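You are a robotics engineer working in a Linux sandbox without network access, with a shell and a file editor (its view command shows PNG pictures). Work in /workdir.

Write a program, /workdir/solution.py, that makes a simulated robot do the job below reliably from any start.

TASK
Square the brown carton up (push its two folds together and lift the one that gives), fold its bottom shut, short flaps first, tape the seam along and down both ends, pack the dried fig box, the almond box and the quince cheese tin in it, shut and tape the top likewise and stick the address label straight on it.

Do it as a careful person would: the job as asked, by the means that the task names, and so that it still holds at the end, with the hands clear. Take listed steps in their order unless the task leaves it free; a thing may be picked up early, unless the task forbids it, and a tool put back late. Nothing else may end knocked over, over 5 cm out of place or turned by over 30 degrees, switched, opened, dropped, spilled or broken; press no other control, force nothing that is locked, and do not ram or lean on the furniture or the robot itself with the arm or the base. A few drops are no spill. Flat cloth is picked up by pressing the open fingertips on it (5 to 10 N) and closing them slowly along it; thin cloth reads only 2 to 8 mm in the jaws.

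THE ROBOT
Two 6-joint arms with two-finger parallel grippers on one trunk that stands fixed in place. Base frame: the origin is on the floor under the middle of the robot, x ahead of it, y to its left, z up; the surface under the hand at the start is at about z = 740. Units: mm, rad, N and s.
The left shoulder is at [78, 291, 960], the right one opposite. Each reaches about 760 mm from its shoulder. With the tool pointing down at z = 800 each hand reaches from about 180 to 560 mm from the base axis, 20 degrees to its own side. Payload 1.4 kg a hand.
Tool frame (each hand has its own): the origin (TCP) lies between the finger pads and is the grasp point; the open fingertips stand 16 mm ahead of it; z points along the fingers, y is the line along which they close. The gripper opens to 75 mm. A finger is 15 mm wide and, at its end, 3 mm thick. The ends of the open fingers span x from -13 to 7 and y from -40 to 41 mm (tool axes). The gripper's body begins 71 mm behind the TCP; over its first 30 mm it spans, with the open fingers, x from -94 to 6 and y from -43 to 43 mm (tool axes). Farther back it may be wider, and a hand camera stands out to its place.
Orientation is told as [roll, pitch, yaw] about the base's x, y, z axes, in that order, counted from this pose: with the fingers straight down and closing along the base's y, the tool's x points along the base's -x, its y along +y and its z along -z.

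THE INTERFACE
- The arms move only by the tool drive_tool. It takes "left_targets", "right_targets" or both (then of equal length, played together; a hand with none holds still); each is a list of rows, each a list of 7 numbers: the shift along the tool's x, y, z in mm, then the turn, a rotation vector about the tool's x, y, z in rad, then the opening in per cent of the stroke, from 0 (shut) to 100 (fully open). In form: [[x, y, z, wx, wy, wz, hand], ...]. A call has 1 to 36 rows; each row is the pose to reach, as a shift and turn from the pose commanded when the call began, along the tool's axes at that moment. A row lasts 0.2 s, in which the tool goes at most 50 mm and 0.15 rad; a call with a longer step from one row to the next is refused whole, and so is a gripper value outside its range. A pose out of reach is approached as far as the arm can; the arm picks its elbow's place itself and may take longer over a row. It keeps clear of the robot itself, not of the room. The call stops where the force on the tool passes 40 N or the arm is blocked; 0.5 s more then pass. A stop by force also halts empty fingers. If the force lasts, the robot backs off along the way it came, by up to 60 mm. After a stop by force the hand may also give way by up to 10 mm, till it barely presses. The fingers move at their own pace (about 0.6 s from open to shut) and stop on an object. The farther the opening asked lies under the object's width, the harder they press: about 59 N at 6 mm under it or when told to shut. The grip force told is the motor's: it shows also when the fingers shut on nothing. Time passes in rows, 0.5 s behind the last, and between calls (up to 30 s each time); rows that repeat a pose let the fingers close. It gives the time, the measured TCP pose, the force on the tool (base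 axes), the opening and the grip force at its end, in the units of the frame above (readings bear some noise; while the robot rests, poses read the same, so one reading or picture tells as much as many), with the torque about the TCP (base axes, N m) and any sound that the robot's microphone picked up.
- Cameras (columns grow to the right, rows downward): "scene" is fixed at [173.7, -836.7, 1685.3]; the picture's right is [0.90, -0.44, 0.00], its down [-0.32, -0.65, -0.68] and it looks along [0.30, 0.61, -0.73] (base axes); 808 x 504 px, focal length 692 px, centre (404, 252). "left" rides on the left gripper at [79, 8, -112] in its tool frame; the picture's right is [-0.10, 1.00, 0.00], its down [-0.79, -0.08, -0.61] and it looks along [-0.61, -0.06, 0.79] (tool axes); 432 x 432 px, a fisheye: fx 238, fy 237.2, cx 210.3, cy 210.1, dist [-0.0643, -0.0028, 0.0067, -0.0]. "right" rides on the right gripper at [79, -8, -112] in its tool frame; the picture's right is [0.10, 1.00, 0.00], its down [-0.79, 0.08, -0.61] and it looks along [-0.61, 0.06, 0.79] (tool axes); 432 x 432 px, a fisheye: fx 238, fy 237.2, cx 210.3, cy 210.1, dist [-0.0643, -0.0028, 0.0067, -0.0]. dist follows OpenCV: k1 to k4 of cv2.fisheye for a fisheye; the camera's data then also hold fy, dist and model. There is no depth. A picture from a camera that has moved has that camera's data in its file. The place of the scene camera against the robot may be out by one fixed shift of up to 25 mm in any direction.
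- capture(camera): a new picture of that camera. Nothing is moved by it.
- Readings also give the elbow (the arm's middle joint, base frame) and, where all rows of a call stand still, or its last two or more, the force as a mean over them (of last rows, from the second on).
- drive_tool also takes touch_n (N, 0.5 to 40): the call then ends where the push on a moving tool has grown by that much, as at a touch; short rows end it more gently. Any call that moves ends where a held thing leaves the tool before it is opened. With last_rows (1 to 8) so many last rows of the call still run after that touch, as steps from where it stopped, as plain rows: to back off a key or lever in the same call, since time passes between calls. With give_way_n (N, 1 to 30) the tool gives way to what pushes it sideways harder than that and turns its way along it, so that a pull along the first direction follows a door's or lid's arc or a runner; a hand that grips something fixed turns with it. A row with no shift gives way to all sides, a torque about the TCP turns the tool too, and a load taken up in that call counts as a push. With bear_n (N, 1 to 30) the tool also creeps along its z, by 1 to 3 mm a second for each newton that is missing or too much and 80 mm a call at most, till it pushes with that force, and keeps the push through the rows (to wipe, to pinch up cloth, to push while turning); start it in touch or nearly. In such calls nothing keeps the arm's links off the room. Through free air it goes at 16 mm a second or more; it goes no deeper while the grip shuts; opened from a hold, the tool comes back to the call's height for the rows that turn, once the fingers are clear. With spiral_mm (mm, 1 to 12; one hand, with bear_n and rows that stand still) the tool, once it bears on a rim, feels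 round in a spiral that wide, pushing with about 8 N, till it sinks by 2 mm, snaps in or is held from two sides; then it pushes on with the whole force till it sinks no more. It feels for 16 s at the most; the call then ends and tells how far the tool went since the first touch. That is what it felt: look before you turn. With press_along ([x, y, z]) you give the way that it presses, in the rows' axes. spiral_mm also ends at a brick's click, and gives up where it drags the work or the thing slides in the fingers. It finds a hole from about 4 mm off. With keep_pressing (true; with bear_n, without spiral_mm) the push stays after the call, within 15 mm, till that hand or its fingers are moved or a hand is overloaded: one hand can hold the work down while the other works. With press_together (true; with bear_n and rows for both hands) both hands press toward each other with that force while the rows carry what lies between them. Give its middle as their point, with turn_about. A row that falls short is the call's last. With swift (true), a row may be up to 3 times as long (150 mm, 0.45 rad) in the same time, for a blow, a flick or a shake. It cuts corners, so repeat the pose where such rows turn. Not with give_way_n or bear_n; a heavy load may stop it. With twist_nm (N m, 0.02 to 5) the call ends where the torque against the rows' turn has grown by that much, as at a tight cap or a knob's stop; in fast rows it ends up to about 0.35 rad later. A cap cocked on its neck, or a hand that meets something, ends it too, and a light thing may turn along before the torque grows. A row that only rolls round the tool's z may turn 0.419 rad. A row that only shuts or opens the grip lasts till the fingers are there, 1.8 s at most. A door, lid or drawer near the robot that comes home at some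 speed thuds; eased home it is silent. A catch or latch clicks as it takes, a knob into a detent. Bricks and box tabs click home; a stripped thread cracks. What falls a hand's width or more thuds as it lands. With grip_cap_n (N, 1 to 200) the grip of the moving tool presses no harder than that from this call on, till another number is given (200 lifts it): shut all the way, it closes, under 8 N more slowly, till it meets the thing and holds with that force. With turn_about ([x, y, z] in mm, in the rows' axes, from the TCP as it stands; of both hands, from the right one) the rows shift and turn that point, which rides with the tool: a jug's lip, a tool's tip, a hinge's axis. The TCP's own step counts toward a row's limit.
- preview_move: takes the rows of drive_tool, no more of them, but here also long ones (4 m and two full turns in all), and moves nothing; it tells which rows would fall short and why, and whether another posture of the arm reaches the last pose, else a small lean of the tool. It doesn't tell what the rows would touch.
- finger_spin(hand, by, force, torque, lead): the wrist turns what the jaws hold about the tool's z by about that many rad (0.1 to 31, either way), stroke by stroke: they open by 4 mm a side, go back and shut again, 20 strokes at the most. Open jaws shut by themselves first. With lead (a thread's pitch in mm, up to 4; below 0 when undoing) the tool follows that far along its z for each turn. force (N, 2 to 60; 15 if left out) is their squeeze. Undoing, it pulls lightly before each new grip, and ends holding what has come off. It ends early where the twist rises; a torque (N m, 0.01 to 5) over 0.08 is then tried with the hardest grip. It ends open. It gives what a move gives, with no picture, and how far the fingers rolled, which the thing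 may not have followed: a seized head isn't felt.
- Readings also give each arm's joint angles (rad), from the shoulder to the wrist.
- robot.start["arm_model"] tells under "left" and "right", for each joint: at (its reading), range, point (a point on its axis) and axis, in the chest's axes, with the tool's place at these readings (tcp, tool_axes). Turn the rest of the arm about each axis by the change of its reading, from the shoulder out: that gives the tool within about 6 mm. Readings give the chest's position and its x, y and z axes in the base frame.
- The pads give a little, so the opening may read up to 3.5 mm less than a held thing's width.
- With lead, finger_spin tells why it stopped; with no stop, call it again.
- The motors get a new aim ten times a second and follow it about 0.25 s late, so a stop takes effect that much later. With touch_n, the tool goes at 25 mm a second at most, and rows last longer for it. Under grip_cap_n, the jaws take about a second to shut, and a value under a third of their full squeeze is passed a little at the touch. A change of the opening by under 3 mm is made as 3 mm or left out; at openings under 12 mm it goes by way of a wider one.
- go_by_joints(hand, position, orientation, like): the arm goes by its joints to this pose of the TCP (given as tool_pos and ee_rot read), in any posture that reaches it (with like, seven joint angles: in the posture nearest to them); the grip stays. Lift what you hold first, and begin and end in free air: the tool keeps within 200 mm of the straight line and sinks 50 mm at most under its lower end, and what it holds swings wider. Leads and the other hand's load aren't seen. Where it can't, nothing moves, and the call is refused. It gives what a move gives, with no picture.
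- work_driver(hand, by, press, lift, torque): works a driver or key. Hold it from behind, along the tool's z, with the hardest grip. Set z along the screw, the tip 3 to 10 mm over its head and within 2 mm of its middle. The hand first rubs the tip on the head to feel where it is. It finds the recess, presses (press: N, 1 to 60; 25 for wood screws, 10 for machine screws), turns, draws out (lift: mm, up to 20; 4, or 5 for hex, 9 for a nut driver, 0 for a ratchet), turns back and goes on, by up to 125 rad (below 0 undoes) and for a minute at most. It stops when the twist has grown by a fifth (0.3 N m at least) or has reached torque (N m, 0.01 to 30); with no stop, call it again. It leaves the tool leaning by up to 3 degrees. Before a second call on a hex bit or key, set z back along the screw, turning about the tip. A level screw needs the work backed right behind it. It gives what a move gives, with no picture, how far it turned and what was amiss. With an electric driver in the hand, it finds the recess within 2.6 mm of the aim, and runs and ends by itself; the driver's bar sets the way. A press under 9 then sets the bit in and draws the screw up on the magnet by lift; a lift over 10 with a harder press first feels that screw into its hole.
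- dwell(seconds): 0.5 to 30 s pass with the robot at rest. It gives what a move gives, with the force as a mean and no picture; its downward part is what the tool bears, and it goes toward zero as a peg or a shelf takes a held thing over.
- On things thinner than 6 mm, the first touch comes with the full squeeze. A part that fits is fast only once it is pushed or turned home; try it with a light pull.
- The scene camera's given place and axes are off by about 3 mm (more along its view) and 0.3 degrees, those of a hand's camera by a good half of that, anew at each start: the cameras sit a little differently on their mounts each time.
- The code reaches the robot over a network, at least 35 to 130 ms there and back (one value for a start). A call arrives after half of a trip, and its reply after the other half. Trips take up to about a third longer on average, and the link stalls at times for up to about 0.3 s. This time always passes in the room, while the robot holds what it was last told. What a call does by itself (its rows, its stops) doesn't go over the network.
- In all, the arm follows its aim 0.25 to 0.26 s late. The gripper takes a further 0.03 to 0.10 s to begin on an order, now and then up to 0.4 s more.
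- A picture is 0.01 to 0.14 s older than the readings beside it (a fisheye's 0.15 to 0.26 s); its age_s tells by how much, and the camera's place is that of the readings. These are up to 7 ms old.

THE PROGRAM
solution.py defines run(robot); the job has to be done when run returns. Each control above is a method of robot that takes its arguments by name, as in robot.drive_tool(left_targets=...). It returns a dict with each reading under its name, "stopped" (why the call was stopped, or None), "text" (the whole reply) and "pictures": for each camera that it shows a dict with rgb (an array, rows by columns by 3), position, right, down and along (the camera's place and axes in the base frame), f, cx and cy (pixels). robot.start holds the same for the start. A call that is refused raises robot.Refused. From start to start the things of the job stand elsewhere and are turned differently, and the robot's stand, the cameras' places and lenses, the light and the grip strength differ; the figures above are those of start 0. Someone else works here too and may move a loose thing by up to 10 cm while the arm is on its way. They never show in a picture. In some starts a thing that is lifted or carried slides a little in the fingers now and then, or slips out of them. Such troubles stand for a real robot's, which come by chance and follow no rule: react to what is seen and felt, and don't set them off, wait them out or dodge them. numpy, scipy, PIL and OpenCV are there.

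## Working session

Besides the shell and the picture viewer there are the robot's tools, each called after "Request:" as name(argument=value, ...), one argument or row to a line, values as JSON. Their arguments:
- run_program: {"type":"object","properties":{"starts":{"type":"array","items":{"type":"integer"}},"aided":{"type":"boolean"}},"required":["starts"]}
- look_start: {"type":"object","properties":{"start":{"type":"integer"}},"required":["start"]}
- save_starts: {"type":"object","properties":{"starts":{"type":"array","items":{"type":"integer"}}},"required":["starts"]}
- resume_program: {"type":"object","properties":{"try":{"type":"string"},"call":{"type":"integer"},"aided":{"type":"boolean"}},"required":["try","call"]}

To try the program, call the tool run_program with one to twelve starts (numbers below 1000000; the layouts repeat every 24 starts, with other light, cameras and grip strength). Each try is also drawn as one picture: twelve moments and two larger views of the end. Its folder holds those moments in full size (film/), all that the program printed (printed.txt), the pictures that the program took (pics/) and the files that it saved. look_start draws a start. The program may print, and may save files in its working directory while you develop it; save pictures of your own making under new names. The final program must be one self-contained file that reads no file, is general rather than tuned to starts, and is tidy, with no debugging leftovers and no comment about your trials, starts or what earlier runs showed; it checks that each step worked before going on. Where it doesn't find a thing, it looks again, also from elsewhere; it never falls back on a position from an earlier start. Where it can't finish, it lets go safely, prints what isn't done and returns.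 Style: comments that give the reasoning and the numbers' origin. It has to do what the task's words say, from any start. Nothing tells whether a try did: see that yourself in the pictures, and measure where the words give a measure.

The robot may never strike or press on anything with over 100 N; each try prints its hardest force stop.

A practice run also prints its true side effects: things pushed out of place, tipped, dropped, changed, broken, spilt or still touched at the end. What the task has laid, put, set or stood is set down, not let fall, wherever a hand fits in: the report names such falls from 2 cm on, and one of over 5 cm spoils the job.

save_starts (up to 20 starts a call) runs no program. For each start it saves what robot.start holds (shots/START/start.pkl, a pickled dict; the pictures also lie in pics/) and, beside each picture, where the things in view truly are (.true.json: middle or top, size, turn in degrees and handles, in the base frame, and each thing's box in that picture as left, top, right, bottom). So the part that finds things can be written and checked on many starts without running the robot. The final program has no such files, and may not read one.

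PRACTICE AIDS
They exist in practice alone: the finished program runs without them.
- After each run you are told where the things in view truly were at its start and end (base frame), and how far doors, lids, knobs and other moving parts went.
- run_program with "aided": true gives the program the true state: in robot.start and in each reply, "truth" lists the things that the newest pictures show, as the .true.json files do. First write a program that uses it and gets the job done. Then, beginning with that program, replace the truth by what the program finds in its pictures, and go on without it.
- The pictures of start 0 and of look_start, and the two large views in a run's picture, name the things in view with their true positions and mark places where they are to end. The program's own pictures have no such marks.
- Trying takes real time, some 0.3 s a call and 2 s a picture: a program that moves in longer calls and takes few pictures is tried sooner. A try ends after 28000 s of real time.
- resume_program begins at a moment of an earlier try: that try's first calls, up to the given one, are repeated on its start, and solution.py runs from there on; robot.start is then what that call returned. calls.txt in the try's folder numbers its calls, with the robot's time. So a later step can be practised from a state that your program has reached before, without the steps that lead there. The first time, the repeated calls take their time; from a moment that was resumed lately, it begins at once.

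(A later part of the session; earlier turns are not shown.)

```bash
cd /workdir && cat src/f_look.py; cat dev/dev.py dev/z3.py dev/fake.py
```

```text
# ---------------------------------------------------------------- looking

# Postures that see the table's middle with each joint at widely different angles, which tells their errors apart.
# The last one looks at the arm's own side.
SURVEY = np.array([[0.81, 0.85, 0.87, 1.3, 1.89, 0.57], [0.05, -0.24, 2.65, 0.05, 0.96, 1.11],
                   [0.08, 0.9, 1.1, 1.32, 0.95, 1.65], [0.13, 0.53, 1.26, 1.32, 0.96, -1.5],
                   [1.04, 0.29, 2.01, 0.54, 2.02, -1.7], [1.14, 0.45, 1.91, 1.12, 2.49, -0.48],
                   [-0.15, 0.0, 1.75, 1.0, 1.5, 0.0]])
OWNER = {'fig': 'left', 'almond': 'left', 'label': 'left', 'leaflet': 'right', 'tin': 'right', 'gun': 'right'}


def snap(rig, hand, of_held=False):
    """A picture from where the hand is. What the hands hold is masked out, unless the picture is of that."""
    arm, data = rig.arm[hand], rig.robot.capture(camera=hand)['pictures'][hand]
    R = camera_axes(data) @ arm.fixing[1].T
    reading = ik(hand, data['position'] - R @ arm.fixing[0], R)[0] - PLAY * arm.sense
    balls = [(*arm_balls(h, rig.posture(h), rig.opening(h), None if of_held else rig.arm[h].held), rig.arm[h].shift) for h in HANDS]
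    return Picture(data, arm, reading, (np.vstack([c + shift for c, _, shift in balls]), np.concatenate([r for _, r, _ in balls])))


def view(rig, hand, target, side, distance):
    """A picture of the target, from as near to this side and distance as the arm allows."""
    # The fingers fill the lower half of the picture, so the target is put 20 degrees above its middle.
    arm, sight = rig.arm[hand], vec(-np.sin(18 * DEG), 0, np.cos(18 * DEG))
    wish = axes(-unit(side), Z + 0.3 * unit(mount(hand) - target) * vec(1, 1, 0))
    gap = arm.gap if arm.width else OPEN

    def plan(a, b, roll, scale):
        ray = wish @ rot(vec(a, b, 0)) @ Rz(roll)
        R = ray @ axes(sight, X).T
        return [to(target - ray[:, 2] * distance * scale - R @ arm.fixing[0], R, gap)]

    options = [(np.hypot(a, b) / 120 + abs(roll) / 900 + abs(scale - 1), a * DEG, b * DEG, roll * DEG, scale)
               for a, b, roll, scale in product(range(-45, 46, 15), range(-45, 46, 15), range(-180, 180, 45), (1, 0.8, 1.2))]
    rig.travel(hand, *plan(*rig.choose(hand, options, plan, rig.room(), gap, room=25)[1]))
    rig.wait(0.5)
    return snap(rig, hand)


def survey(rig):
    """Calibrates the arms and finds everything. Till then the hands keep above 90 mm and away from the back."""
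    rig.things = {'low': Box((600, 0, TABLE), np.eye(3), (900, 1400, 180)), 'back': Box((900, 0, 800), np.eye(3), (520, 1400, 460))}
    rig.travel('left', to(*fk('left', SURVEY[-1])))
    for aside in (0, 0.2, -0.2):
        pictures = []
        for hand in ('right', 'left'):
            for q in SURVEY:
                rig.travel(hand, to(*rig.arm[hand].pose(q + vec(aside, 0, 0, 0, 0, 0)), OPEN))
                rig.wait(0.5)
                pictures.append(snap(rig, hand))
            rig.arm[hand].wood = np.median([picture.table_colour() for picture in pictures[-len(SURVEY):]], 0)
        rig.carton = calibrate_on_carton(rig.arm, pictures)
        for hand in HANDS:
            rig.arm[hand].aim = rig.at(hand)
        if rig.carton:
            break
    else:
        raise GiveUp('the flat carton was not found')
    rig.table = table_top(pictures)
    found = {name: locate([picture for picture in pictures if picture.hand == OWNER[name]], name) for name in KINDS}
    for name in KINDS:
        found[name] = found[name] or locate([picture for picture in pictures if picture.hand != OWNER[name]], name)
        if not found[name] and name != 'leaflet':
            found[name] = search(rig, OWNER[name], name, vec(480, 300 * SIDE[OWNER[name]], TABLE))
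    found['leaflet'] = found['leaflet'] or rig.things['back']
    rig.things = found


def search(rig, hand, name, near):
    """Looks for a thing from above this place, then over the rest of the table."""
    side = SIDE[hand]
    for target in (near, vec(400, 400 * side, TABLE), vec(620, 300 * side, TABLE), vec(480, 0, TABLE)):
        thing = locate([view(rig, hand, target, vec(-0.3, 0, 1), 290)], name)
        if thing:
            return thing
    raise GiveUp(f'the {name} was not found')


def find(rig, hand, name):
    """Finds a thing anew from where the hand is. The step begins again if it no longer lies as planned for."""
    last = rig.things[name]
    thing = locate([snap(rig, hand)], name, last)
    if not thing:
        way = to(*rig.arm[hand].aim, rig.arm[hand].gap)
        thing = search(rig, hand, name, last.p)
    else:
        way = None
    turn = 0 if name == 'tin' else wrap(thing.yaw - last.yaw, 2 * np.pi if name == 'gun' else np.pi)
    rig.things[name] = thing.at(thing.p, last.yaw + turn)
    if norm(thing.p - last.p) > 20 or abs(turn) > 12 * DEG:
        raise Retry(f'the {name} keeps being moved')
    if way:
        rig.come(hand, way)
    return rig.things[name]


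def look(rig, hand, *flaps):
    """Finds the carton anew from where the hand is, or else from other sides. The named flaps have been moved."""
    c = rig.carton
    fit = carton_in(snap(rig, hand), c, flaps)
    for side in (vec(-0.6, 0.8 * SIDE[hand], 0.9), vec(-0.9, 0.1 * SIDE[hand], 0.8), vec(0, SIDE[hand], 0.7)):
        if fit:
            break
        picture = view(rig, hand, c.p, side, 350)
        fit = carton_in(picture, c, flaps) or fallen(picture, c)
    if not fit:
        raise GiveUp('the carton was not found again')
    rig.carton = fit.carton
    return rig.carton


def fallen(picture, c):
    """The carton in a picture if it has tipped over a long side, or None."""
    spread = [6, 6, 2, 0.012, 0.012, 0.04]
    turned = [c.but(R=c.R @ Ry(turn)).levelled() for turn in (SQUARE, -SQUARE, np.pi)]
    fit = max((search_carton(picture, k, 160, 0.6, 12, spread) for k in turned), key=lambda fit: fit.score)
    return fit if fit.matched > 60 and fit.share > 0.65 else None


def confirm(rig, hand, *flaps):
    """The last look before a touch. The step begins again if the carton no longer stands as planned for."""
    before, way = rig.carton, to(*rig.arm[hand].aim, rig.arm[hand].gap)
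    c = look(rig, hand, *flaps)
    if (norm(c.p - before.p) > 20 or norm(rotvec(c.R @ before.R.T)) > 8 * DEG
            or any(abs(c.flaps[UP, w] - before.flaps[UP, w]) > 20 * DEG for w in flaps)):
        raise Retry('the carton keeps being moved')
    if norm(rig.arm[hand].aim[0] - way[0]) > 1:
        rig.come(hand, way)
    return c


# ================= dev only
import pickle, contextlib, time as _time
CAL6={'left': {'off': [0.003, 0.01336, -0.00106, 0.05125, 0.0129, -0.01617], 'base': [13.87, 1.57, 0.2], 'eye': [-0.78425, 0.1867, -1.87198, -0.00441, -0.00619, 0.00025]}, 'right': {'off': [0.01306, 0.00241, -0.00057, -0.0752, 0.02708, 0.02859], 'base': [-16.36, -1.68, 5.19], 'eye': [-0.72112, 0.49226, 0.93442, -0.00329, -0.0062, 0.00042]}}
KNOWN={'arm_model','stopped','text','time','chest position','chest axes','pictures','truth','taken','stops so far'}
LOG=dict(log=[],pics=[],marks=[])
def things(t):
    if isinstance(t,dict): t=t.get('things',t)
    return {x['name']:x for x in t or []}
OCREASE={'front':55.5,'back':55.5,'left':52.,'right':52.}; OWALLS=('front','left','back','right'); OEND={'bottom':-1,'top':1}
class OldCarton:
    """Frame: x from the bottom to the top, y along the front wall toward the left wall, z from front to back.

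    The origin is where the middle will be once it is square, fixed to the front wall.
    """

    def __init__(self, p, R, skew=np.pi / 2, flaps=None):
        self.p, self.R, self.skew = p, R, skew
        self.flaps = dict(flaps or {(e, w): 0.0 for e in OEND for w in OWALLS})

    def copy(self, **change):
        twin = OldCarton(self.p, self.R, self.skew, self.flaps)
        twin.__dict__.update(change)
        return twin

    def place(self, x, y, z):
        return self.p + self.R @ vec(x, y, z)

    def wall(self, name):
        """Middle, direction along it, outward normal and length of a wall, in the base frame."""
        rise = vec(0, -np.cos(self.skew), np.sin(self.skew))
        a, b = vec(0, LONG / 2, -SHORT / 2), vec(0, -LONG / 2, -SHORT / 2)
        start, end = {'front': (b, a), 'left': (a, a + rise * SHORT), 'back': (a + rise * SHORT, b + rise * SHORT),
                      'right': (b + rise * SHORT, b)}[name]
        along = unit(end - start)
        out = np.cross(along, X)
        return self.p + self.R @ ((start + end + out * BOARD) / 2), self.R @ along, self.R @ out, norm(end - start)

    def hinge(self, end, name):
        """Middle of a flap's crease, the flap's direction when open, and the wall's outward normal."""
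        middle, _, out, _ = self.wall(name)
        up = self.R[:, 0] * OEND[end]
        return middle + up * OCREASE[name], up, out

    def on_flap(self, end, name, angle, radius, lift=0.0):
        """A point at this radius from the crease, `lift` off the flap's outer face, with the flap at this angle."""
        crease, up, out = self.hinge(end, name)
        c, s = np.cos(angle), np.sin(angle)
        return crease + (up * c - out * s) * radius + (out * c + up * s) * (lift + BOARD / 2)

    def panels(self):
        """The twelve boards as boxes: first axis away from the carton's middle, second along the wall."""
        boxes = {}
        for name in OWALLS:
            middle, along, out, length = self.wall(name)
            boxes[name] = Box(middle, np.column_stack([self.R[:, 0], along, out]), (2 * OCREASE[name], length, BOARD))
            for end in OEND:
                crease, up, _ = self.hinge(end, name)
                c, s = np.cos(self.flaps[end, name]), np.sin(self.flaps[end, name])
                R = np.column_stack([up * c - out * s, along, out * c + up * s])
                boxes[end, name] = Box(crease + R[:, 0] * FLAP / 2, R, (FLAP, length - 6, BOARD))
        return boxes

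    def boxes(self):
        return list(self.panels().values())

def old_carton(T):
    c=OldCarton(np.zeros(3),np.eye(3)); c.known=set()
    for w in ('right','left','back'):
        t=T.get(f'brown carton {w} wall')
        if t: c.skew=(180-t['now'] if w=='back' else t['now'])*DEG
    A=[];B=[]
    for e in OEND:
        for w in OWALLS:
            t=T.get(f'brown carton {w} {e} flap')
            if t:
                c.known.add((e,w)); c.flaps[e,w]=t['now']*DEG; A+=[c.hinge(e,w)[0],c.panels()[e,w].centre]; B+=[t['pivot'],t['centre']]
    for w in OWALLS[1:]:
        t=T.get(f'brown carton {w} wall')
        if t: A.append(c.wall(w)[0]); B.append(t['centre'])
    if len(A)<4: return None
    A=np.array(A);B=np.array(B,float); r,_=Rotation.align_vectors(B-B.mean(0),A-A.mean(0)); c.R=r.as_matrix(); c.p=B.mean(0)-c.R@A.mean(0)
    return c
def true_carton(T,like=None):
    "new-frame carton; labelled as near to `like` as can be"
    o=old_carton(T or {})
    if o is None: return None
    L=like.R if like else (np.eye(3) if abs(o.R[2,0])>.7 else Ry(-np.pi/2))
    Rs=[np.column_stack([np.cross(o.R[:,1]*sy,o.R[:,0]*sz),o.R[:,1]*sy,o.R[:,0]*sz]) for sy in(1,-1) for sz in(1,-1)]
    R=max(Rs,key=lambda R:np.trace(L.T@R)); f,b=o.wall('front')[0],o.wall('back')[0]; d=R.T@(b-f); d*=np.sign(d[0])
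    c=Carton((f+b)/2,R,np.arctan2(d[0]-BOARD,-d[1]),like.flaps if like else None); c.known=set()
    for w in WALLS:
        ow=min(OWALLS,key=lambda k:norm(o.wall(k)[0]-c.wall(w)[0]))
        for e in (UP,LOW):
            oe='top' if (o.R[:,0]@R[:,2])*e>0 else 'bottom'
            if (oe,ow) in o.known: c.flaps[e,w]=o.flaps[oe,ow]; c.known.add((e,w))
    known=c.known; del c.known; true_carton.known=known
    return c
def tell(c,known=None,low=True):
    if c is None: return '-'
    f=lambda e:' '.join(f"{w[0]}{c.flaps[e,w]/DEG:.0f}" if known is None or (e,w) in known else w[0]+'?' for w in WALLS)
    tilt=np.arccos(np.clip(c.R[2,2],-1,1))/DEG
    return f"c={np.round(c.p).astype(int)} yaw {c.yaw/DEG:.1f} skew {c.skew/DEG:.0f}"+(f" tilt {tilt:.0f}" if tilt>1.5 else '')+f" UP {f(UP)}"+(f" LOW {f(LOW)}" if low else '')
def brief(t,like=None):
    c=true_carton(things(t),like); return tell(c,true_carton.known if c else None)
NAMES={'fig':'dried fig box','almond':'almond box','tin':'quince cheese tin','label':'address label','gun':'red tape gun','leaflet':'leaflet'}
def gun_truth(T):
    t=T['red tape gun']; R=Rz(t['yaw']*DEG); return vec(*t['centre'])+R@vec(36.5,10.5,0),R
def truepose(T,n):
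    t=T.get(NAMES[n])
    if not t: return None
    if n=='gun': p,R=gun_truth(T); return p,heading(R[:,0])
    a=t['yaw']*DEG+(SQUARE if n in('label','leaflet') else 0); p=vec(*t['centre'])
    if n=='leaflet': p=p-level(a)*96.5; p[2]=741
    return p,a
class Spy:
    """wraps the robot: logs every call"""
    def __init__(s,robot): s.robot=robot; s.start=robot.start; s.Refused=robot.Refused; s.n=0; s.truth={}; s.t=0
    def __getattr__(s,name):
        def call(**kw):
            r=getattr(s.robot,name)(**kw); s.n+=1; s.t=r.get('time',s.t)
            LOG['log'].append(dict(name=name,n=s.n,r={k:v for k,v in r.items() if k not in('pictures','truth','text')},kw={k:v for k,v in kw.items() if 'targets' not in k}))
            for k in r:
                if (k not in KNOWN and not k.startswith(('left','right','stopped'))) or 'short' in k or 'out of reach' in k:
                    if r[k] not in('rip','rip, rip'): print(f'   >> #{s.n} t={s.t:.0f}',k,':',str(r[k])[:160])
            if r.get('stopped'): print(f'   STOP #{s.n}',r['stopped'][:110])
            if name=='capture': s.truth=things(r.get('truth'))
            return r
        return call
G=dict(gauge=np.zeros(3),depth=0,rig=None,quiet=False)
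def show(g,h,tag=''):
    p,R=g.at(h); a=g.arm[h]; c,Q=a.aim; s=a.spot
    print(f"   {tag:8s} {h[0]} spot {np.round(p+R@s)} err {np.round(p+R@s-c-Q@s,1)} {np.round(rotvec(R@Q.T)/DEG,1)} w {g.opening(h)}")
def keep(g,name,more=None):
    st=pickle.dumps(dict(arm={h:g.arm[h].__dict__ for h in HANDS},c=g.carton and g.carton.__dict__,table=g.table.__dict__,
        things={k:(b.p,b.yaw) if isinstance(b,Thing) else b.__dict__ for k,b in g.things.items()},more=more,gauge=G['gauge'],extra={k:getattr(g,k) for k in getattr(g,'KEEP',())}))
    LOG['marks'].append((name,g.robot.n,st)); print(f'== mark {name} call {g.robot.n} t={g.reply["time"]:.0f} cpu {_time.process_time():.0f}')
def _box(d): return Box(d['centre'],d['R'],d['half']*2)
def restore(robot,st):
    if not st: G['rig']=Rig(robot); return G['rig']
    g=Rig.__new__(Rig); g.robot,g.reply,g.rng,g.arm=robot,robot.start,np.random.default_rng(0),{h:Arm(h) for h in HANDS}
    for h in HANDS: g.arm[h].__dict__.update(st['arm'][h])
    g.carton=Carton(**st['c']); g.table=_box(st['table']); g.more=st['more']; G['gauge']=st['gauge']; g.__dict__.update(st['extra'])
    g.things={k:_box(v) if isinstance(v,dict) else Thing(k,*v) for k,v in st['things'].items()}; G['rig']=g
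    return g
def _fmt(a):
    if isinstance(a,Thing): return f'{a.name}@{np.round(a.p[:2]).astype(int)}{a.yaw/DEG:.0f}'
    if isinstance(a,Carton): return f'carton@{np.round(a.p[:2]).astype(int)}'
    if isinstance(a,(list,tuple)): return '('+' '.join(map(_fmt,a))+')' if len(a)<7 else '..'
    if isinstance(a,np.ndarray): return str(np.round(a).astype(int)) if a.ndim==1 else 'R'
    if isinstance(a,float): return f'{a/DEG:.0f}d' if abs(a)<3.3 else f'{a:.0f}'
    return str(a) if isinstance(a,(str,int,np.integer)) else '.'
def hooks():
    N=globals()
    def patch(name,make): N[name]=make(N[name])
    def traced(f):
        def w(g,*a,**k):
            print(f"{'  '*G['depth']}{f.__name__} {' '.join(map(_fmt,a))} t={g.robot.t:.0f} #{g.robot.n}"); G['depth']+=1
            try: return f(g,*a,**k)
            finally: G['depth']-=1
        return w
    for n in TRACED:
        if n in N: patch(n,traced)
    def _snap(f):
        def w(g,h,*a):
            p=f(g,h,*a); A=g.arm[h]
            LOG['pics'].append(dict(n=g.robot.n,cam=h,data={k:v for k,v in p.data.items() if k!='rgb'},arm=pickle.loads(pickle.dumps(A.__dict__)),reading=p.reading,free=np.packbits(p.free),
                truth=list(g.robot.truth.values()),prior=g.carton and dict(g.carton.__dict__),at={k:g.at(k) for k in HANDS},things={k:(b.p,b.yaw) for k,b in g.things.items() if isinstance(b,Thing)})); return p
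        return w
    def _in(f):
        def w(p,c,*a):
            fit=f(p,c,*a); g=G['rig']; t=true_carton(g.robot.truth,fit.carton if fit else c); kn=true_carton.known if t else None
            txt=f'     [#{g.robot.n} {p.hand[0]}] '+(f'{tell(fit.carton,None,False)} m{fit.matched:.0f} s{fit.share:.2f}' if fit else 'NO FIT')
            if t and fit:
                k=fit.carton; txt+=f" | err {np.round(k.p-t.p-G['gauge']).astype(int)} {np.round(rotvec(k.R@t.R.T)/DEG,1)} sk{(k.skew-t.skew)/DEG:.0f} "+' '.join(f'{(k.flaps[UP,w]-t.flaps[UP,w])/DEG:.0f}' if (UP,w) in kn else '?' for w in WALLS)
            elif t: txt+=' | true '+tell(t,kn)
            print(txt); return fit
        return w
    def _locate(f):
        def w(P,n,*a):
            r=f(P,n,*a); g=G['rig']; t=truepose(g.robot.truth,n)
            if len(P)==1 or not r: print(f'     [#{g.robot.n}]',_fmt(r) if r else n+' NONE',*(['err',np.round(r.p-t[0]-G['gauge'],1),round(wrap(r.yaw-t[1],np.pi)/DEG*(n!='tin'),1)] if r and t else []))
            return r
        return w
    def _survey(f):
        def w(g):
            f(g); T={}
            for p in LOG['pics']: T.update(things(p['truth']))
            t=true_carton(T,g.carton)
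            if t: G['gauge']=(g.carton.p-t.p)*vec(1,1,0)
            print('   gauge',np.round(G['gauge']),'carton',_fmt(g.carton),round(flat_yaw(g.carton)/DEG),'table x>%.0f y %.0f..%.0f'%(g.table.centre[0]-g.table.half[0],g.table.centre[1]-g.table.half[1],g.table.centre[1]+g.table.half[1]),' '.join(map(_fmt,g.things.values())))
        return w
    def _choose(f):
        def w(g,h,*a,**k):
            r=f(g,h,*a,**k)
            if r[0]<.95 or not G['quiet']: print(f"{'  '*G['depth']} choose {h[0]} {r[0]:.2f} {_fmt(r[1])}")
            return r
        return w
    def _recover(f):
        def w(g):
            import sys; print('  !!RETRY',str(sys.exc_info()[1])[:120]); f(g)
        return w
    if not DRY: patch('snap',_snap); patch('carton_in',_in); patch('locate',_locate); patch('survey',_survey)
    patch('recover',_recover); Rig.choose=_choose(Rig.choose)
TRACED='survey park_gun set_aside take put drag_flat square stand_up shift_open crease overbend bend_long hold_shut hold_beside tape lay_tape tumble pack stick_label return_gun search view'.split()
DRY=False
def run(robot):
    np.set_printoptions(suppress=True,precision=2,linewidth=200); cv2.setNumThreads(1)
    spy=Spy(robot); spy.n=N0; hooks()
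    with open('log.txt','w') as f, contextlib.redirect_stdout(f):
        try: exp(restore(spy,pickle.loads(ST) if ST else None))
        except Exception:
            import traceback; print(''.join(traceback.format_exc().splitlines(True)[-7:]))
        finally: print(f'END t={spy.t:.0f} calls {spy.n} cpu {_time.process_time():.0f}'); pickle.dump(LOG,open('log.pkl','wb'))
STAGES=[('survey',lambda g:survey(g)),('open',lambda g:G.update(home=open_carton(g))),
 ('bshort',lambda g:[fold_short(g,w,STOOD) for w in('right','left')]),('blong',lambda g:[fold_long(g,w,BOTTOM) for w in('far','near')]),
 ('btape',lambda g:(tape(g,BOTTOM),lay_down(g,'right'),inspect(g))),('over',lambda g:turn_over(g)),
 ('packed',lambda g:(pack(g,'fig',LEFT_PACKS),pack(g,'almond',LEFT_PACKS),pack(g,'tin',TOP))),
 ('tshort',lambda g:[fold_short(g,w,TOP) for w in('right','left')]),('tlong',lambda g:[fold_long(g,w,TOP) for w in('far','near')]),
 ('ttape',lambda g:(tape(g,TOP),lay_down(g,'right'),inspect(g))),('label',lambda g:stick_label(g)),('done',lambda g:(return_gun(g,G['home']),g.rest(*HANDS)))]
def inspect(g):
    mid,S=seam(g.carton); g.rest('right')
    view(g,'left',mid+S[0]*100-Z*10,S[0]+.8*Z,250); g.rest('left')
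    view(g,'right',mid-S[0]*100-Z*10,-S[0]+.8*Z,250)
def stages(g,last):
    names=[n for n,_ in STAGES]; more=getattr(g,'more',None) or dict(stage='survey' if g.carton else None)
    if more.get('home'): G['home']=Thing('gun',*more['home'])
    for n,f in STAGES[names.index(more['stage'])+1 if more['stage'] else 0:names.index(last)+1]:
        f(g); keep(g,n,dict(stage=n,home=G.get('home') and (G['home'].p,G['home'].yaw)))
# offline stand-in: follows commands exactly; perception = the model's own state. usage: fake.py [layout ...]
import sys,pickle,glob,json,numpy as np,time
src=open('/workdir/solution.py').read(); ns={}; exec(src,ns); globals().update(ns)
class Fake:
    Refused=RuntimeError
    def __init__(s,k,st=None):
        s.start=pickle.load(open(f'/workdir/shots/{k}/start.pkl','rb')); s.r={k:v for k,v in s.start.items()}
        if st:
            for h in HANDS: s.put(h,*st['arm'][h]['sent'])
            s.start=dict(s.r)
    def put(s,h,p,R): s.r[h+'_tool_pos']=list(p); s.r[h+'_ee_rot']=list(Rotation.from_matrix(R@DOWN).as_euler('xyz'))
    def drive_tool(s,**kw):
        for h in HANDS:
            t=kw.get(h+'_targets')
            if t is None: continue
            t=np.array(t); d=np.diff(np.vstack([np.zeros(7),t]),axis=0)
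            if np.linalg.norm(d[:,:3],axis=1).max()>50 or np.linalg.norm(d[:,3:6],axis=1).max()>.15: print('TOO LONG ROW',h,np.linalg.norm(d[:,:3],axis=1).max(),np.linalg.norm(d[:,3:6],axis=1).max())
            e=s.r[h+'_ee_rot']; R=Rz(e[2])@Ry(e[1])@Rx(e[0])@DOWN; s.put(h,s.r[h+'_tool_pos']+R@t[-1,:3],R@rot(t[-1,3:6])); n=len(t); s.r[h+'_grip_width']=t[-1,6]*.75
        s.r['time']+=n*.2+.6; s.r['stopped']=None; return dict(s.r)
    def go_by_joints(s,**k): return dict(s.r)
    def dwell(s,seconds): s.r['time']+=seconds; return dict(s.r)
play=ns['Rig'].play
def checked(g,rows,**kw):
    q={h:g.arm[h].joints(np.array([r[0] for r in rows[h]]),np.array([r[1] for r in rows[h]])) if h in rows else g.arm[h].joints(*g.arm[h].aim) for h in HANDS}
    b={h:g.arm[h].balls(q[h],rows[h][-1][2] if h in rows else None) for h in HANDS}; ap=apart(b['left'],b['right'])
    m={h[0]:round(g.arm[h].reach(np.array([r[0] for r in rows[h]]),np.array([r[1] for r in rows[h]]),np.array([r[3] for r in rows[h]])),2) for h in rows}
    held=[a.holding for a in g.arm.values()]
    ob={h[0]:min((round(clear_of(b[h],[t])),k) for k,t in list(g.things.items()) if k not in held and (k!=G.get('taking'))) for h in rows}
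    st={h[0]:round(clear_of((b[h][0][...,:-2,:]-g.arm[h].shift,b[h][1][:-2]),[STAND])) for h in rows}
    if ap<24 or min(m.values())<.02 or min(ob.values())[0]<3 or min(st.values())<3: print(f'   !! t={g.reply["time"]:.0f} {sys._getframe(2).f_code.co_name}/{sys._getframe(3).f_code.co_name}:{sys._getframe(3).f_lineno} apart {ap:.0f} reach {m} obst {ob} stand {st}')
    return play(g,rows,**kw)
ns['Rig'].play=checked; ns['DRY']=True; ns['Rig'].check_grip=lambda *a:None
class _F:
    def __init__(s,c): s.carton,s.score=c,c.skew
ns['Rig'].miss=lambda *a:np.zeros(3)
def _find(g,h,n): G['taking']=n; return g.things[n]
ns.update(snap=lambda *a:None,carton_in=lambda p,c,*a:_F(c),find=_find,measure_grip=lambda *a:None,show=lambda *a:None)
if 'dry_hooks' in ns: ns['dry_hooks']()
np.set_printoptions(suppress=True,precision=2,linewidth=200); ns['hooks'](); G['quiet']='-q' in sys.argv
args=[a for a in sys.argv[1:] if a[0]!='-']
for k in args or [None]:
    st=ns['ST']
    if k: print('=========',k); st=pickle.load(open('/workdir/dev/surveys.pkl','rb'))[int(k)]
    st=pickle.loads(st); t0=time.process_time(); spy=ns['Spy'](Fake(k or 6,st)); G['depth']=0
    try: ns['exp'](ns['restore'](spy,st))
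    except GiveUp as e: print('GIVEUP',e)
    print(f'sim {spy.t:.0f} cpu {time.process_time()-t0:.0f}')
```

```bash
cd /workdir && cat src/g_start.py
```

```text
# ---------------------------------------------------------------- making room

# The carton is worked on in the middle, where both hands reach; nothing loose stays here.
WORK_ZONE = Box((480, -75, TABLE), np.eye(3), (400, 490, 400))


def outline(boxes):
    return np.vstack([box_shape([box])[0][::3] for box in boxes])


def crowding(points, boxes, room):
    """0 if the points keep this far off all boxes, 1 if they touch one, and more if they lie in it."""
    return max(0.0, 1 - min(box.distance(points).min() for box in boxes) / room)


def overhang(rig, points, margin):
    return max(0.0, 1 + rig.table.distance(points).max() / margin)


def grip_on(size, pitch, off, tilt=0.0):
    """The hand's pose in the frame of a box or tin: across its width, with the tips 16 mm below its top."""
    R = Rx(tilt) @ axes(vec(np.sin(pitch), 0, -np.cos(pitch)), X)
    return vec(off, 0, size[2] / 2 - 16) - R @ TIP, R


def on_thing(thing, grip, above=0.0, gap=None):
    return to(thing.p + thing.R @ grip[0] + Z * above, thing.R @ grip[1], gap)


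def down_to(thing, grip):
    return [on_thing(thing, grip, 70), on_thing(thing, grip)]


def carry(rig, hand, name, grip):
    """Tells the arm what it holds: its width, its weight, and balls that cover it."""
    arm, inside = rig.arm[hand], lambda p: (p - grip[0]) @ grip[1]
    if name == 'gun':
        balls, arm.width, arm.load, arm.spot = GUN_BALLS, HANDLE_WIDTH, (5, inside(vec(0, -15, 0))), inside(ROLLER)
    else:
        x, y, r = GOODS[name] / 2
        balls = np.array([(a, b, 0, r + 2) for a in np.linspace(r - x, x - r, 4) for b in (r - y, y - r)])
        arm.width, arm.load = 2 * y, (1.5, inside(NOTHING))
    arm.holding, arm.grip, arm.held = name, grip, np.c_[inside(balls[:, :3]), balls[:, 3]]


def measure_grip(rig, hand):
    """Sees how the held thing lies in the hand now: between flat jaws it can slide two ways and pivot."""
    arm = rig.arm[hand]
    name, (place, turn) = arm.holding, arm.grip
    rig.check_grip(hand, name)
    colour, shape = ('brown', ROLL) if name == 'gun' else (KINDS[name].colour, KINDS[name].shape)
    picture = snap(rig, hand, True)
    p, R = arm.pose(picture.reading + arm.offset)

    def seen(x):
        own = R @ rot(vec(0, x[3], 0)) @ turn.T
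        return placed(shape, p + R @ x[:3] - own @ place, own)

    fits = [refine(picture, colour, seen, (slide, 0, 0, 0), (6, 1.5, 3, 0.08), 12) for slide in (0, -12, 12, -24, 24)]
    fit = max(fits, key=lambda fit: fit.score)
    if fit.share > 0.7 and fit.matched > 15:
        turn = turn @ rot(vec(0, -fit.x[3], 0))
        carry(rig, hand, name, (place - turn @ fit.x[:3], turn))
    return fit


def opening_for(name):
    return 50 if name == 'gun' else OPEN


def take(rig, hand, name, grip):
    """Lifts a thing off the table. The card boxes and the tin get half the grip that the gun needs."""
    rig.rest(OTHER[hand])
    rig.come(hand, on_thing(rig.things[name], grip, 70, opening_for(name)))
    thing = find(rig, hand, name)
    rig.move(hand, on_thing(thing, grip, 45), on_thing(thing, grip), speed=12, hold=1)
    rig.grip(hand, 0, 200 if name == 'gun' else 30)
    carry(rig, hand, name, grip)
    try:
        rig.check_grip(hand, name)
    except Retry:
        rig.arm[hand].empty()
        rig.grip(hand, opening_for(name))
        rig.move(hand, on_thing(thing, grip, 70), speed=12)
        raise
    rig.move(hand, on_thing(thing, grip, 40), speed=10, hold=1)
    rig.check_grip(hand, name)


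def put(rig, hand, thing):
    """Sets the held thing down where `thing` says. The arm takes off its weight before the fingers open."""
    rig.come(hand, on_thing(thing, rig.arm[hand].grip, 40))
    measure_grip(rig, hand)
    grip = rig.arm[hand].grip
    rig.move(hand, on_thing(thing, grip, 25), on_thing(thing, grip, 1), speed=7)
    rig.arm[hand].empty()
    rig.move(hand, to(), hold=1)
    rig.grip(hand, opening_for(thing.name))
    rig.things[thing.name] = thing
    rig.move(hand, on_thing(thing, grip, 70), speed=20)


def put_back(rig, hand):
    """Empties a hand that trouble has left holding something."""
    if rig.arm[hand].holding:
        put(rig, hand, rig.things[rig.arm[hand].holding])


def both_ends(thing):
    """A box looks the same from both ends, a tin from all sides."""
    return [thing.at(thing.p, thing.yaw + turn * DEG) for turn in range(0, 360, 20 if thing.name == 'tin' else 180)]


@persistent
def set_aside(rig, name, keep_out):
    """Moves one of the goods, unless it lies outside these boxes and so that the hand can take it for packing."""
    hand, size, packing = OWNER[name], GOODS[name], packing_grip(name)
    put_back(rig, hand)
    others, now = rig.room([name]), rig.things[name]
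    fixed = [box for key, box in rig.things.items() if key != name]

    def cost(thing):
        points = outline([thing])
        return crowding(points, keep_out, 20) + crowding(points, fixed, 45) / 2 + overhang(rig, points, 15)

    if cost(now) < 0.3 and rig.choose(hand, [(0, t) for t in both_ends(now)], lambda t: down_to(t, packing), others, OPEN,
                                      other=False)[0] > 0.7:
        return
    options = [(abs(pitch) / 150 + abs(off) / 200 + abs(tilt) / 40, thing, grip_on(size, pitch * DEG, off, tilt * DEG))
               for thing, pitch, off, tilt in product(both_ends(now), (0, -15, 15, -30), (0, -20, 20), (0, -10, 10))
               if name != 'tin' or not (off or tilt)]
    rig.things[name], grip = rig.choose(hand, options, down_to, others, OPEN, other=False)[1]
    options = []
    for x, y, turn in product(range(290, 541, 25), range(210, 621, 25), (-60, -30, 0, 30, 60)):
        p = vec(x, y * SIDE[hand], KINDS[name].height)
        thing = now.at(p, heading(mount(hand) - p) + turn * DEG)
        options.append((cost(thing) + norm(p - now.p) / 3000 + abs(turn) / 1000, thing))
    place, = rig.choose(hand, options, lambda t: down_to(t, packing) + down_to(t, grip), others, OPEN, other=False)[1]
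    take(rig, hand, name, grip)
    put(rig, hand, place)


# ---------------------------------------------------------------- squaring the carton up

def flat_yaw(c):
    return heading(-c.R[:, 2])


def flat_room(c):
    """The room that squaring takes: the carton flat, and with its left wall rising and leaning over."""
    return [box for skew in (FLAT, SQUARE, 135 * DEG) for box in raised(c, skew).boxes()]


def raised(c, skew):
    """The carton at another skew, with the wall on the table staying where it is."""
    return c.but(skew=skew, p=c.p + c.wall('near')[0] - c.but(skew=skew).wall('near')[0])


def flat_place(rig):
    """Where the flat carton is squared: its flaps' edge on the table, in reach of both hands, off the fixed things."""
    fixed = [rig.things[name] for name in ('label', 'leaflet', 'gun')]
    points = outline(flat_room(lying_flat((0, 0), 0)))[::2]

    def cost(x, y):
        moved = points + vec(x, y, 0)
        return (crowding(moved, fixed, 30) + overhang(rig, moved[moved[:, 2] < TABLE + 5], 12)
                + np.hypot(x - 470, y + 120) / 400)

    return lying_flat(min(product(range(430, 511, 10), range(-180, -79, 10)), key=lambda xy: cost(*xy)), 0)


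def flat_way(rig, goal):
    """The flat carton's poses on its way to the goal, by a bend that keeps it on the table and off the fixed things."""
    c, fixed = rig.carton, [rig.things[name] for name in ('label', 'leaflet', 'gun')]
    turn, rim = wrap(flat_yaw(goal) - flat_yaw(c)), outline([Box(NOTHING, np.eye(3), (2 * RIM, LONG + SHORT, 1))])

    def poses(bend):
        return [(c.p + (goal.p - c.p) * t + bend * np.sin(np.pi * t), flat_yaw(c) + turn * t) for t in np.linspace(0, 1, 7)]

    def cost(bend):
        return norm(bend) / 200 + sum(crowding(p + rim @ Rz(yaw).T, fixed, 20) for p, yaw in poses(bend))

    return poses(min((vec(x, y, 0) for x, y in product((0, -20, -40, -60), (0, -30, 30))), key=cost))


@persistent
def drag_flat(rig, goal):
    """Slides the flat carton with one open hand on it: the tips grip three times as well as the table does."""
    def ways(spot, roll, lean, *stages):
        R = Rz(roll) @ DOWN @ Ry(-lean)
        return [tip_at(p + Rz(yaw) @ spot + Z * height, Rz(yaw) @ R, TIP, OPEN, push) for (p, yaw), height, push in stages]

    path, top = flat_way(rig, goal), BOARD + SHORT / 2 * np.sin(FLAT)
    options = [(np.hypot(x, y + 25) / 400 + lean / 100, vec(x, y, top), roll * DEG, lean * DEG)
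               for x, y, roll, lean in product((0, -45, 45), (-25, -75), range(-180, 180, 30), (0, 12, 24))]
    plan = lambda *o: ways(*o, (path[0], 60, None), (path[-1], 60, None), *[(pose, 0, -10 * Z) for pose in path[::2]])
    plans = {h: rig.choose(h, options, plan, list(rig.things.values()), OPEN, other=False) for h in HANDS}
    hand = 'right' if plans['right'][0] > plans['left'][0] - 0.2 else 'left'
    how = plans[hand][1]
    rig.rest(OTHER[hand])
    rig.come(hand, *ways(*how, (path[0], 60, None)))
    confirm(rig, hand)
    path = flat_way(rig, goal)
    rig.move(hand, *ways(*how, (path[0], 10, None)), speed=15)
    rig.move(hand, *ways(*how, (path[0], 0, None), (path[0], -1, -10 * Z)), speed=4)
    # The table's friction, 0.27 of the 13 N on it, is pushed for in advance: the soft wrist would trail by 15 mm.
    drags = [(b, -1, -10 * Z + 3 * (b[0] - a[0]) / max(norm(b[0] - a[0]), 8)) for a, b in zip(path, path[1:])]
    rig.move(hand, *ways(*how, *drags), speed=8, turn=0.05, hold=1)
    rig.carton = goal
    rig.move(hand, *ways(*how, (path[-1], 0, NOTHING), (path[-1], 90, None)), speed=15, hold=1)
    look(rig, hand)


@persistent
def square(rig):
    """Opens the flat carton. Its creases are too stiff for a push between the folds alone, so the left hand pins the
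    lower layer while the right one lifts the fold that gives and pushes it toward the other.

    The walls spring back by 55 degrees, so they are taken to their stop at 135.
    """
    def frame():
        """Origin on the lower wall's inner face, at the fold that stays; x away, y left, z up."""
        c = rig.carton
        A = c.R @ Ry(SQUARE)
        return c.wall('near')[0] + A @ vec(0, LONG / 2, BOARD / 2), A

    # The long flap below stands out 3.5 mm beyond the short one on it. The shut tips' far corner goes onto that lip.
    corner, heel = vec(-3, 2.5, 16), vec(-3, -14.5, 16)

    def pin(ahead, height, lean, push=None):
        p, A = frame()
        R = A @ axes(vec(np.sin(lean), 0, -np.cos(lean)), Y)
        return tip_at(p + A @ vec(ahead - RIM, -120, height), R, corner, 0, None if push is None else A @ push)

    def fold(angle, radius, out, lean, swing):
        """The fingers, 25 mm apart, take the fold between them and swing so that the camera passes the left hand."""
        (p, A), late = frame(), np.clip(angle / (60 * DEG) - 1, 0, 1)
        R = A @ Rz(20 * DEG * late + swing) @ Rx(lean) @ Rz(-25 * DEG * late) @ DOWN
        return tip_at(p + A @ vec(-110, -LONG - radius * np.cos(angle), radius * np.sin(angle) - out), R, heel, 25)

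    first = rig.carton.skew - FLAT
    arc = [(a, 141 if a < 100 * DEG else 136, 3.5) for a in np.arange(first + 5 * DEG, 137 * DEG, 5 * DEG)]
    things = list(rig.things.values())
    rig.arm['left'].spot, rig.arm['right'].spot = corner, heel
    lean, = rig.choose('left', [(abs(a - 40) / 50, a * DEG) for a in (30, 35, 40, 45)],
                       lambda a: [pin(0, 50, a), pin(0, 12, a, -14 * Z)], things, 0, room=5, other=False)[1]
    how = rig.choose('right', [(abs(a - 35) / 50 + abs(b) / 60, a * DEG, b * DEG) for a, b in product((25, 35), (0, -10, 10))],
                     lambda *o: [fold(first, 162, -8, *o)] + [fold(*a, *o) for a in arc[2::4]], things, 25, other=False)[1]
    rig.come('right', fold(first, 162, -70, *how))
    confirm(rig, 'right')
    rig.move('right', fold(first, 162, -8, *how), speed=12)
    seen = rig.carton
    rig.come('left', pin(-8, 40, lean))
    confirm(rig, 'left')
    # The tips come in level with the upper layer's edge and go 3 mm too far: they or the carton give way.
    rig.move('left', pin(-8, 4.5, lean), speed=8)
    rig.settle('left')
    rig.move('left', pin(6.5, 4.5, lean), speed=3, hold=1)
    rig.move('left', pin(5, 0, lean), pin(4, -0.5, lean, vec(2, 0, -14)), speed=2, hold=1)
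    rig.carton = seen
    rig.move('right', fold(first, 158, 5.5, *how), fold(first, 141, 5.5, *how), speed=3, hold=1)
    rig.move('right', *[fold(*a, *how) for a in arc[:7]], speed=4)
    rig.move('right', *[fold(*a, *how) for a in arc[6:]], speed=8, hold=2)
    rig.move('right', *[fold(a * DEG, 136, 3.5, *how) for a in range(130, 80, -5)], speed=10)
    A = frame()[1]
    rig.shift('right', A @ vec(0, -15, 50), speed=12)
    rig.carton = raised(seen, 80 * DEG)
    rig.move('left', to(push=NOTHING), to(rig.arm['left'].aim[0] + A @ vec(-40, 0, 50)), speed=12, hold=1)
    for hand in HANDS:
        rig.arm[hand].spot = TIP
    picture = snap(rig, 'left')
    fits = [carton_in(picture, raised(seen, skew * DEG)) for skew in (80, 60, 40, 2)]
    rig.carton = max((fit for fit in fits if fit), key=lambda fit: fit.score, default=rig).carton
    if rig.carton.skew < 62 * DEG:
        raise Retry('the carton does not stay square')


@persistent
def stand_up(rig, xy, yaw):
    """Lifts the lying carton by its upper long flap and stands it on its other end. The flap hardly bends."""
    goal = standing(xy, yaw, False).but(skew=rig.carton.skew)

    def ways(side, tilt, lean, off):
        # A level hand is too near the shoulder, so it comes slanting down and the carton tips up into the grip.
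        c = rig.carton
        start, end = (flap_hold(k, 'far', side, -3 * DEG, lean, off) for k in (c, goal))
        R0 = flap_hold(c, 'far', side, -tilt, lean, off)[1]
        corners = (np.vstack([box.corners() for box in c.boxes()]) - start[0]) @ start[1]
        path = [to(start[0] + c.R[:, 2] * 48, R0, 50), to(start[0], R0), to(start[0] + 8 * Z, R0), to(start[0] + 58 * Z, R0)]
        for t in np.linspace(0, 1, 9)[1:]:
            p, R = start[0] + (end[0] - start[0]) * t, R0 @ rot(rotvec(R0.T @ end[1]) * t)
            path.append(to(vec(*p[:2], TABLE + 28 - (corners @ R[2]).min()), R))
        return path + [end, flap_hold(goal, 'far', side, 0, lean, off)]

    options = lambda hand: [(abs(tilt - 22) / 60 + abs(lean - 52) / 100 + abs(off - 40) / 300, SIDE[hand], tilt * DEG, lean * DEG, off)
                            for tilt, lean, off in product((20, 25, 30, 35), range(40, 77, 6), (10, 40, 70))]
    plans = {h: rig.choose(h, options(h), ways, list(rig.things.values()), 50, other=False) for h in HANDS}
    hand = max(HANDS, key=lambda h: plans[h][0])
    how = plans[hand][1]
    rig.arm[hand].spot = NOTHING
    rig.rest(OTHER[hand])
    rig.come(hand, ways(*how)[0])
    confirm(rig, hand)
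    path = ways(*how)
    rig.move(hand, path[1], speed=10)
    grip_flap(rig, hand, to(path[2][0], gap=0))
    rig.move(hand, *path[3:-2], speed=12, turn=0.08, hold=1)
    rig.carton = goal
    rig.move(hand, *path[-2:], speed=5, turn=0.06, hold=1)
    leave_flap(rig, hand)
    look(rig, hand)


def open_carton(rig):
    """Clears the middle of the table, brings the flat carton there, squares it up and stands it bottom up."""
    home = park_gun(rig)
    goal = flat_place(rig)
    swept = [Box(p, Rz(yaw), (2 * RIM + 30, LONG + SHORT + 30, 200)) for p, yaw in flat_way(rig, goal)]
    fold = Box(goal.p - vec(110, 185, 0), np.eye(3), (120, 90, 200))          # where the right hand comes down
    for name in sorted(GOODS, key=lambda name: -abs(rig.things[name].p[1])):
        set_aside(rig, name, swept + [WORK_ZONE, fold])
    for _ in range(3):
        if norm(rig.carton.p - goal.p) > 15 or abs(wrap(flat_yaw(rig.carton))) > 5 * DEG:
            drag_flat(rig, goal)
    square(rig)
    stand_up(rig, *STOOD)
    return home
```

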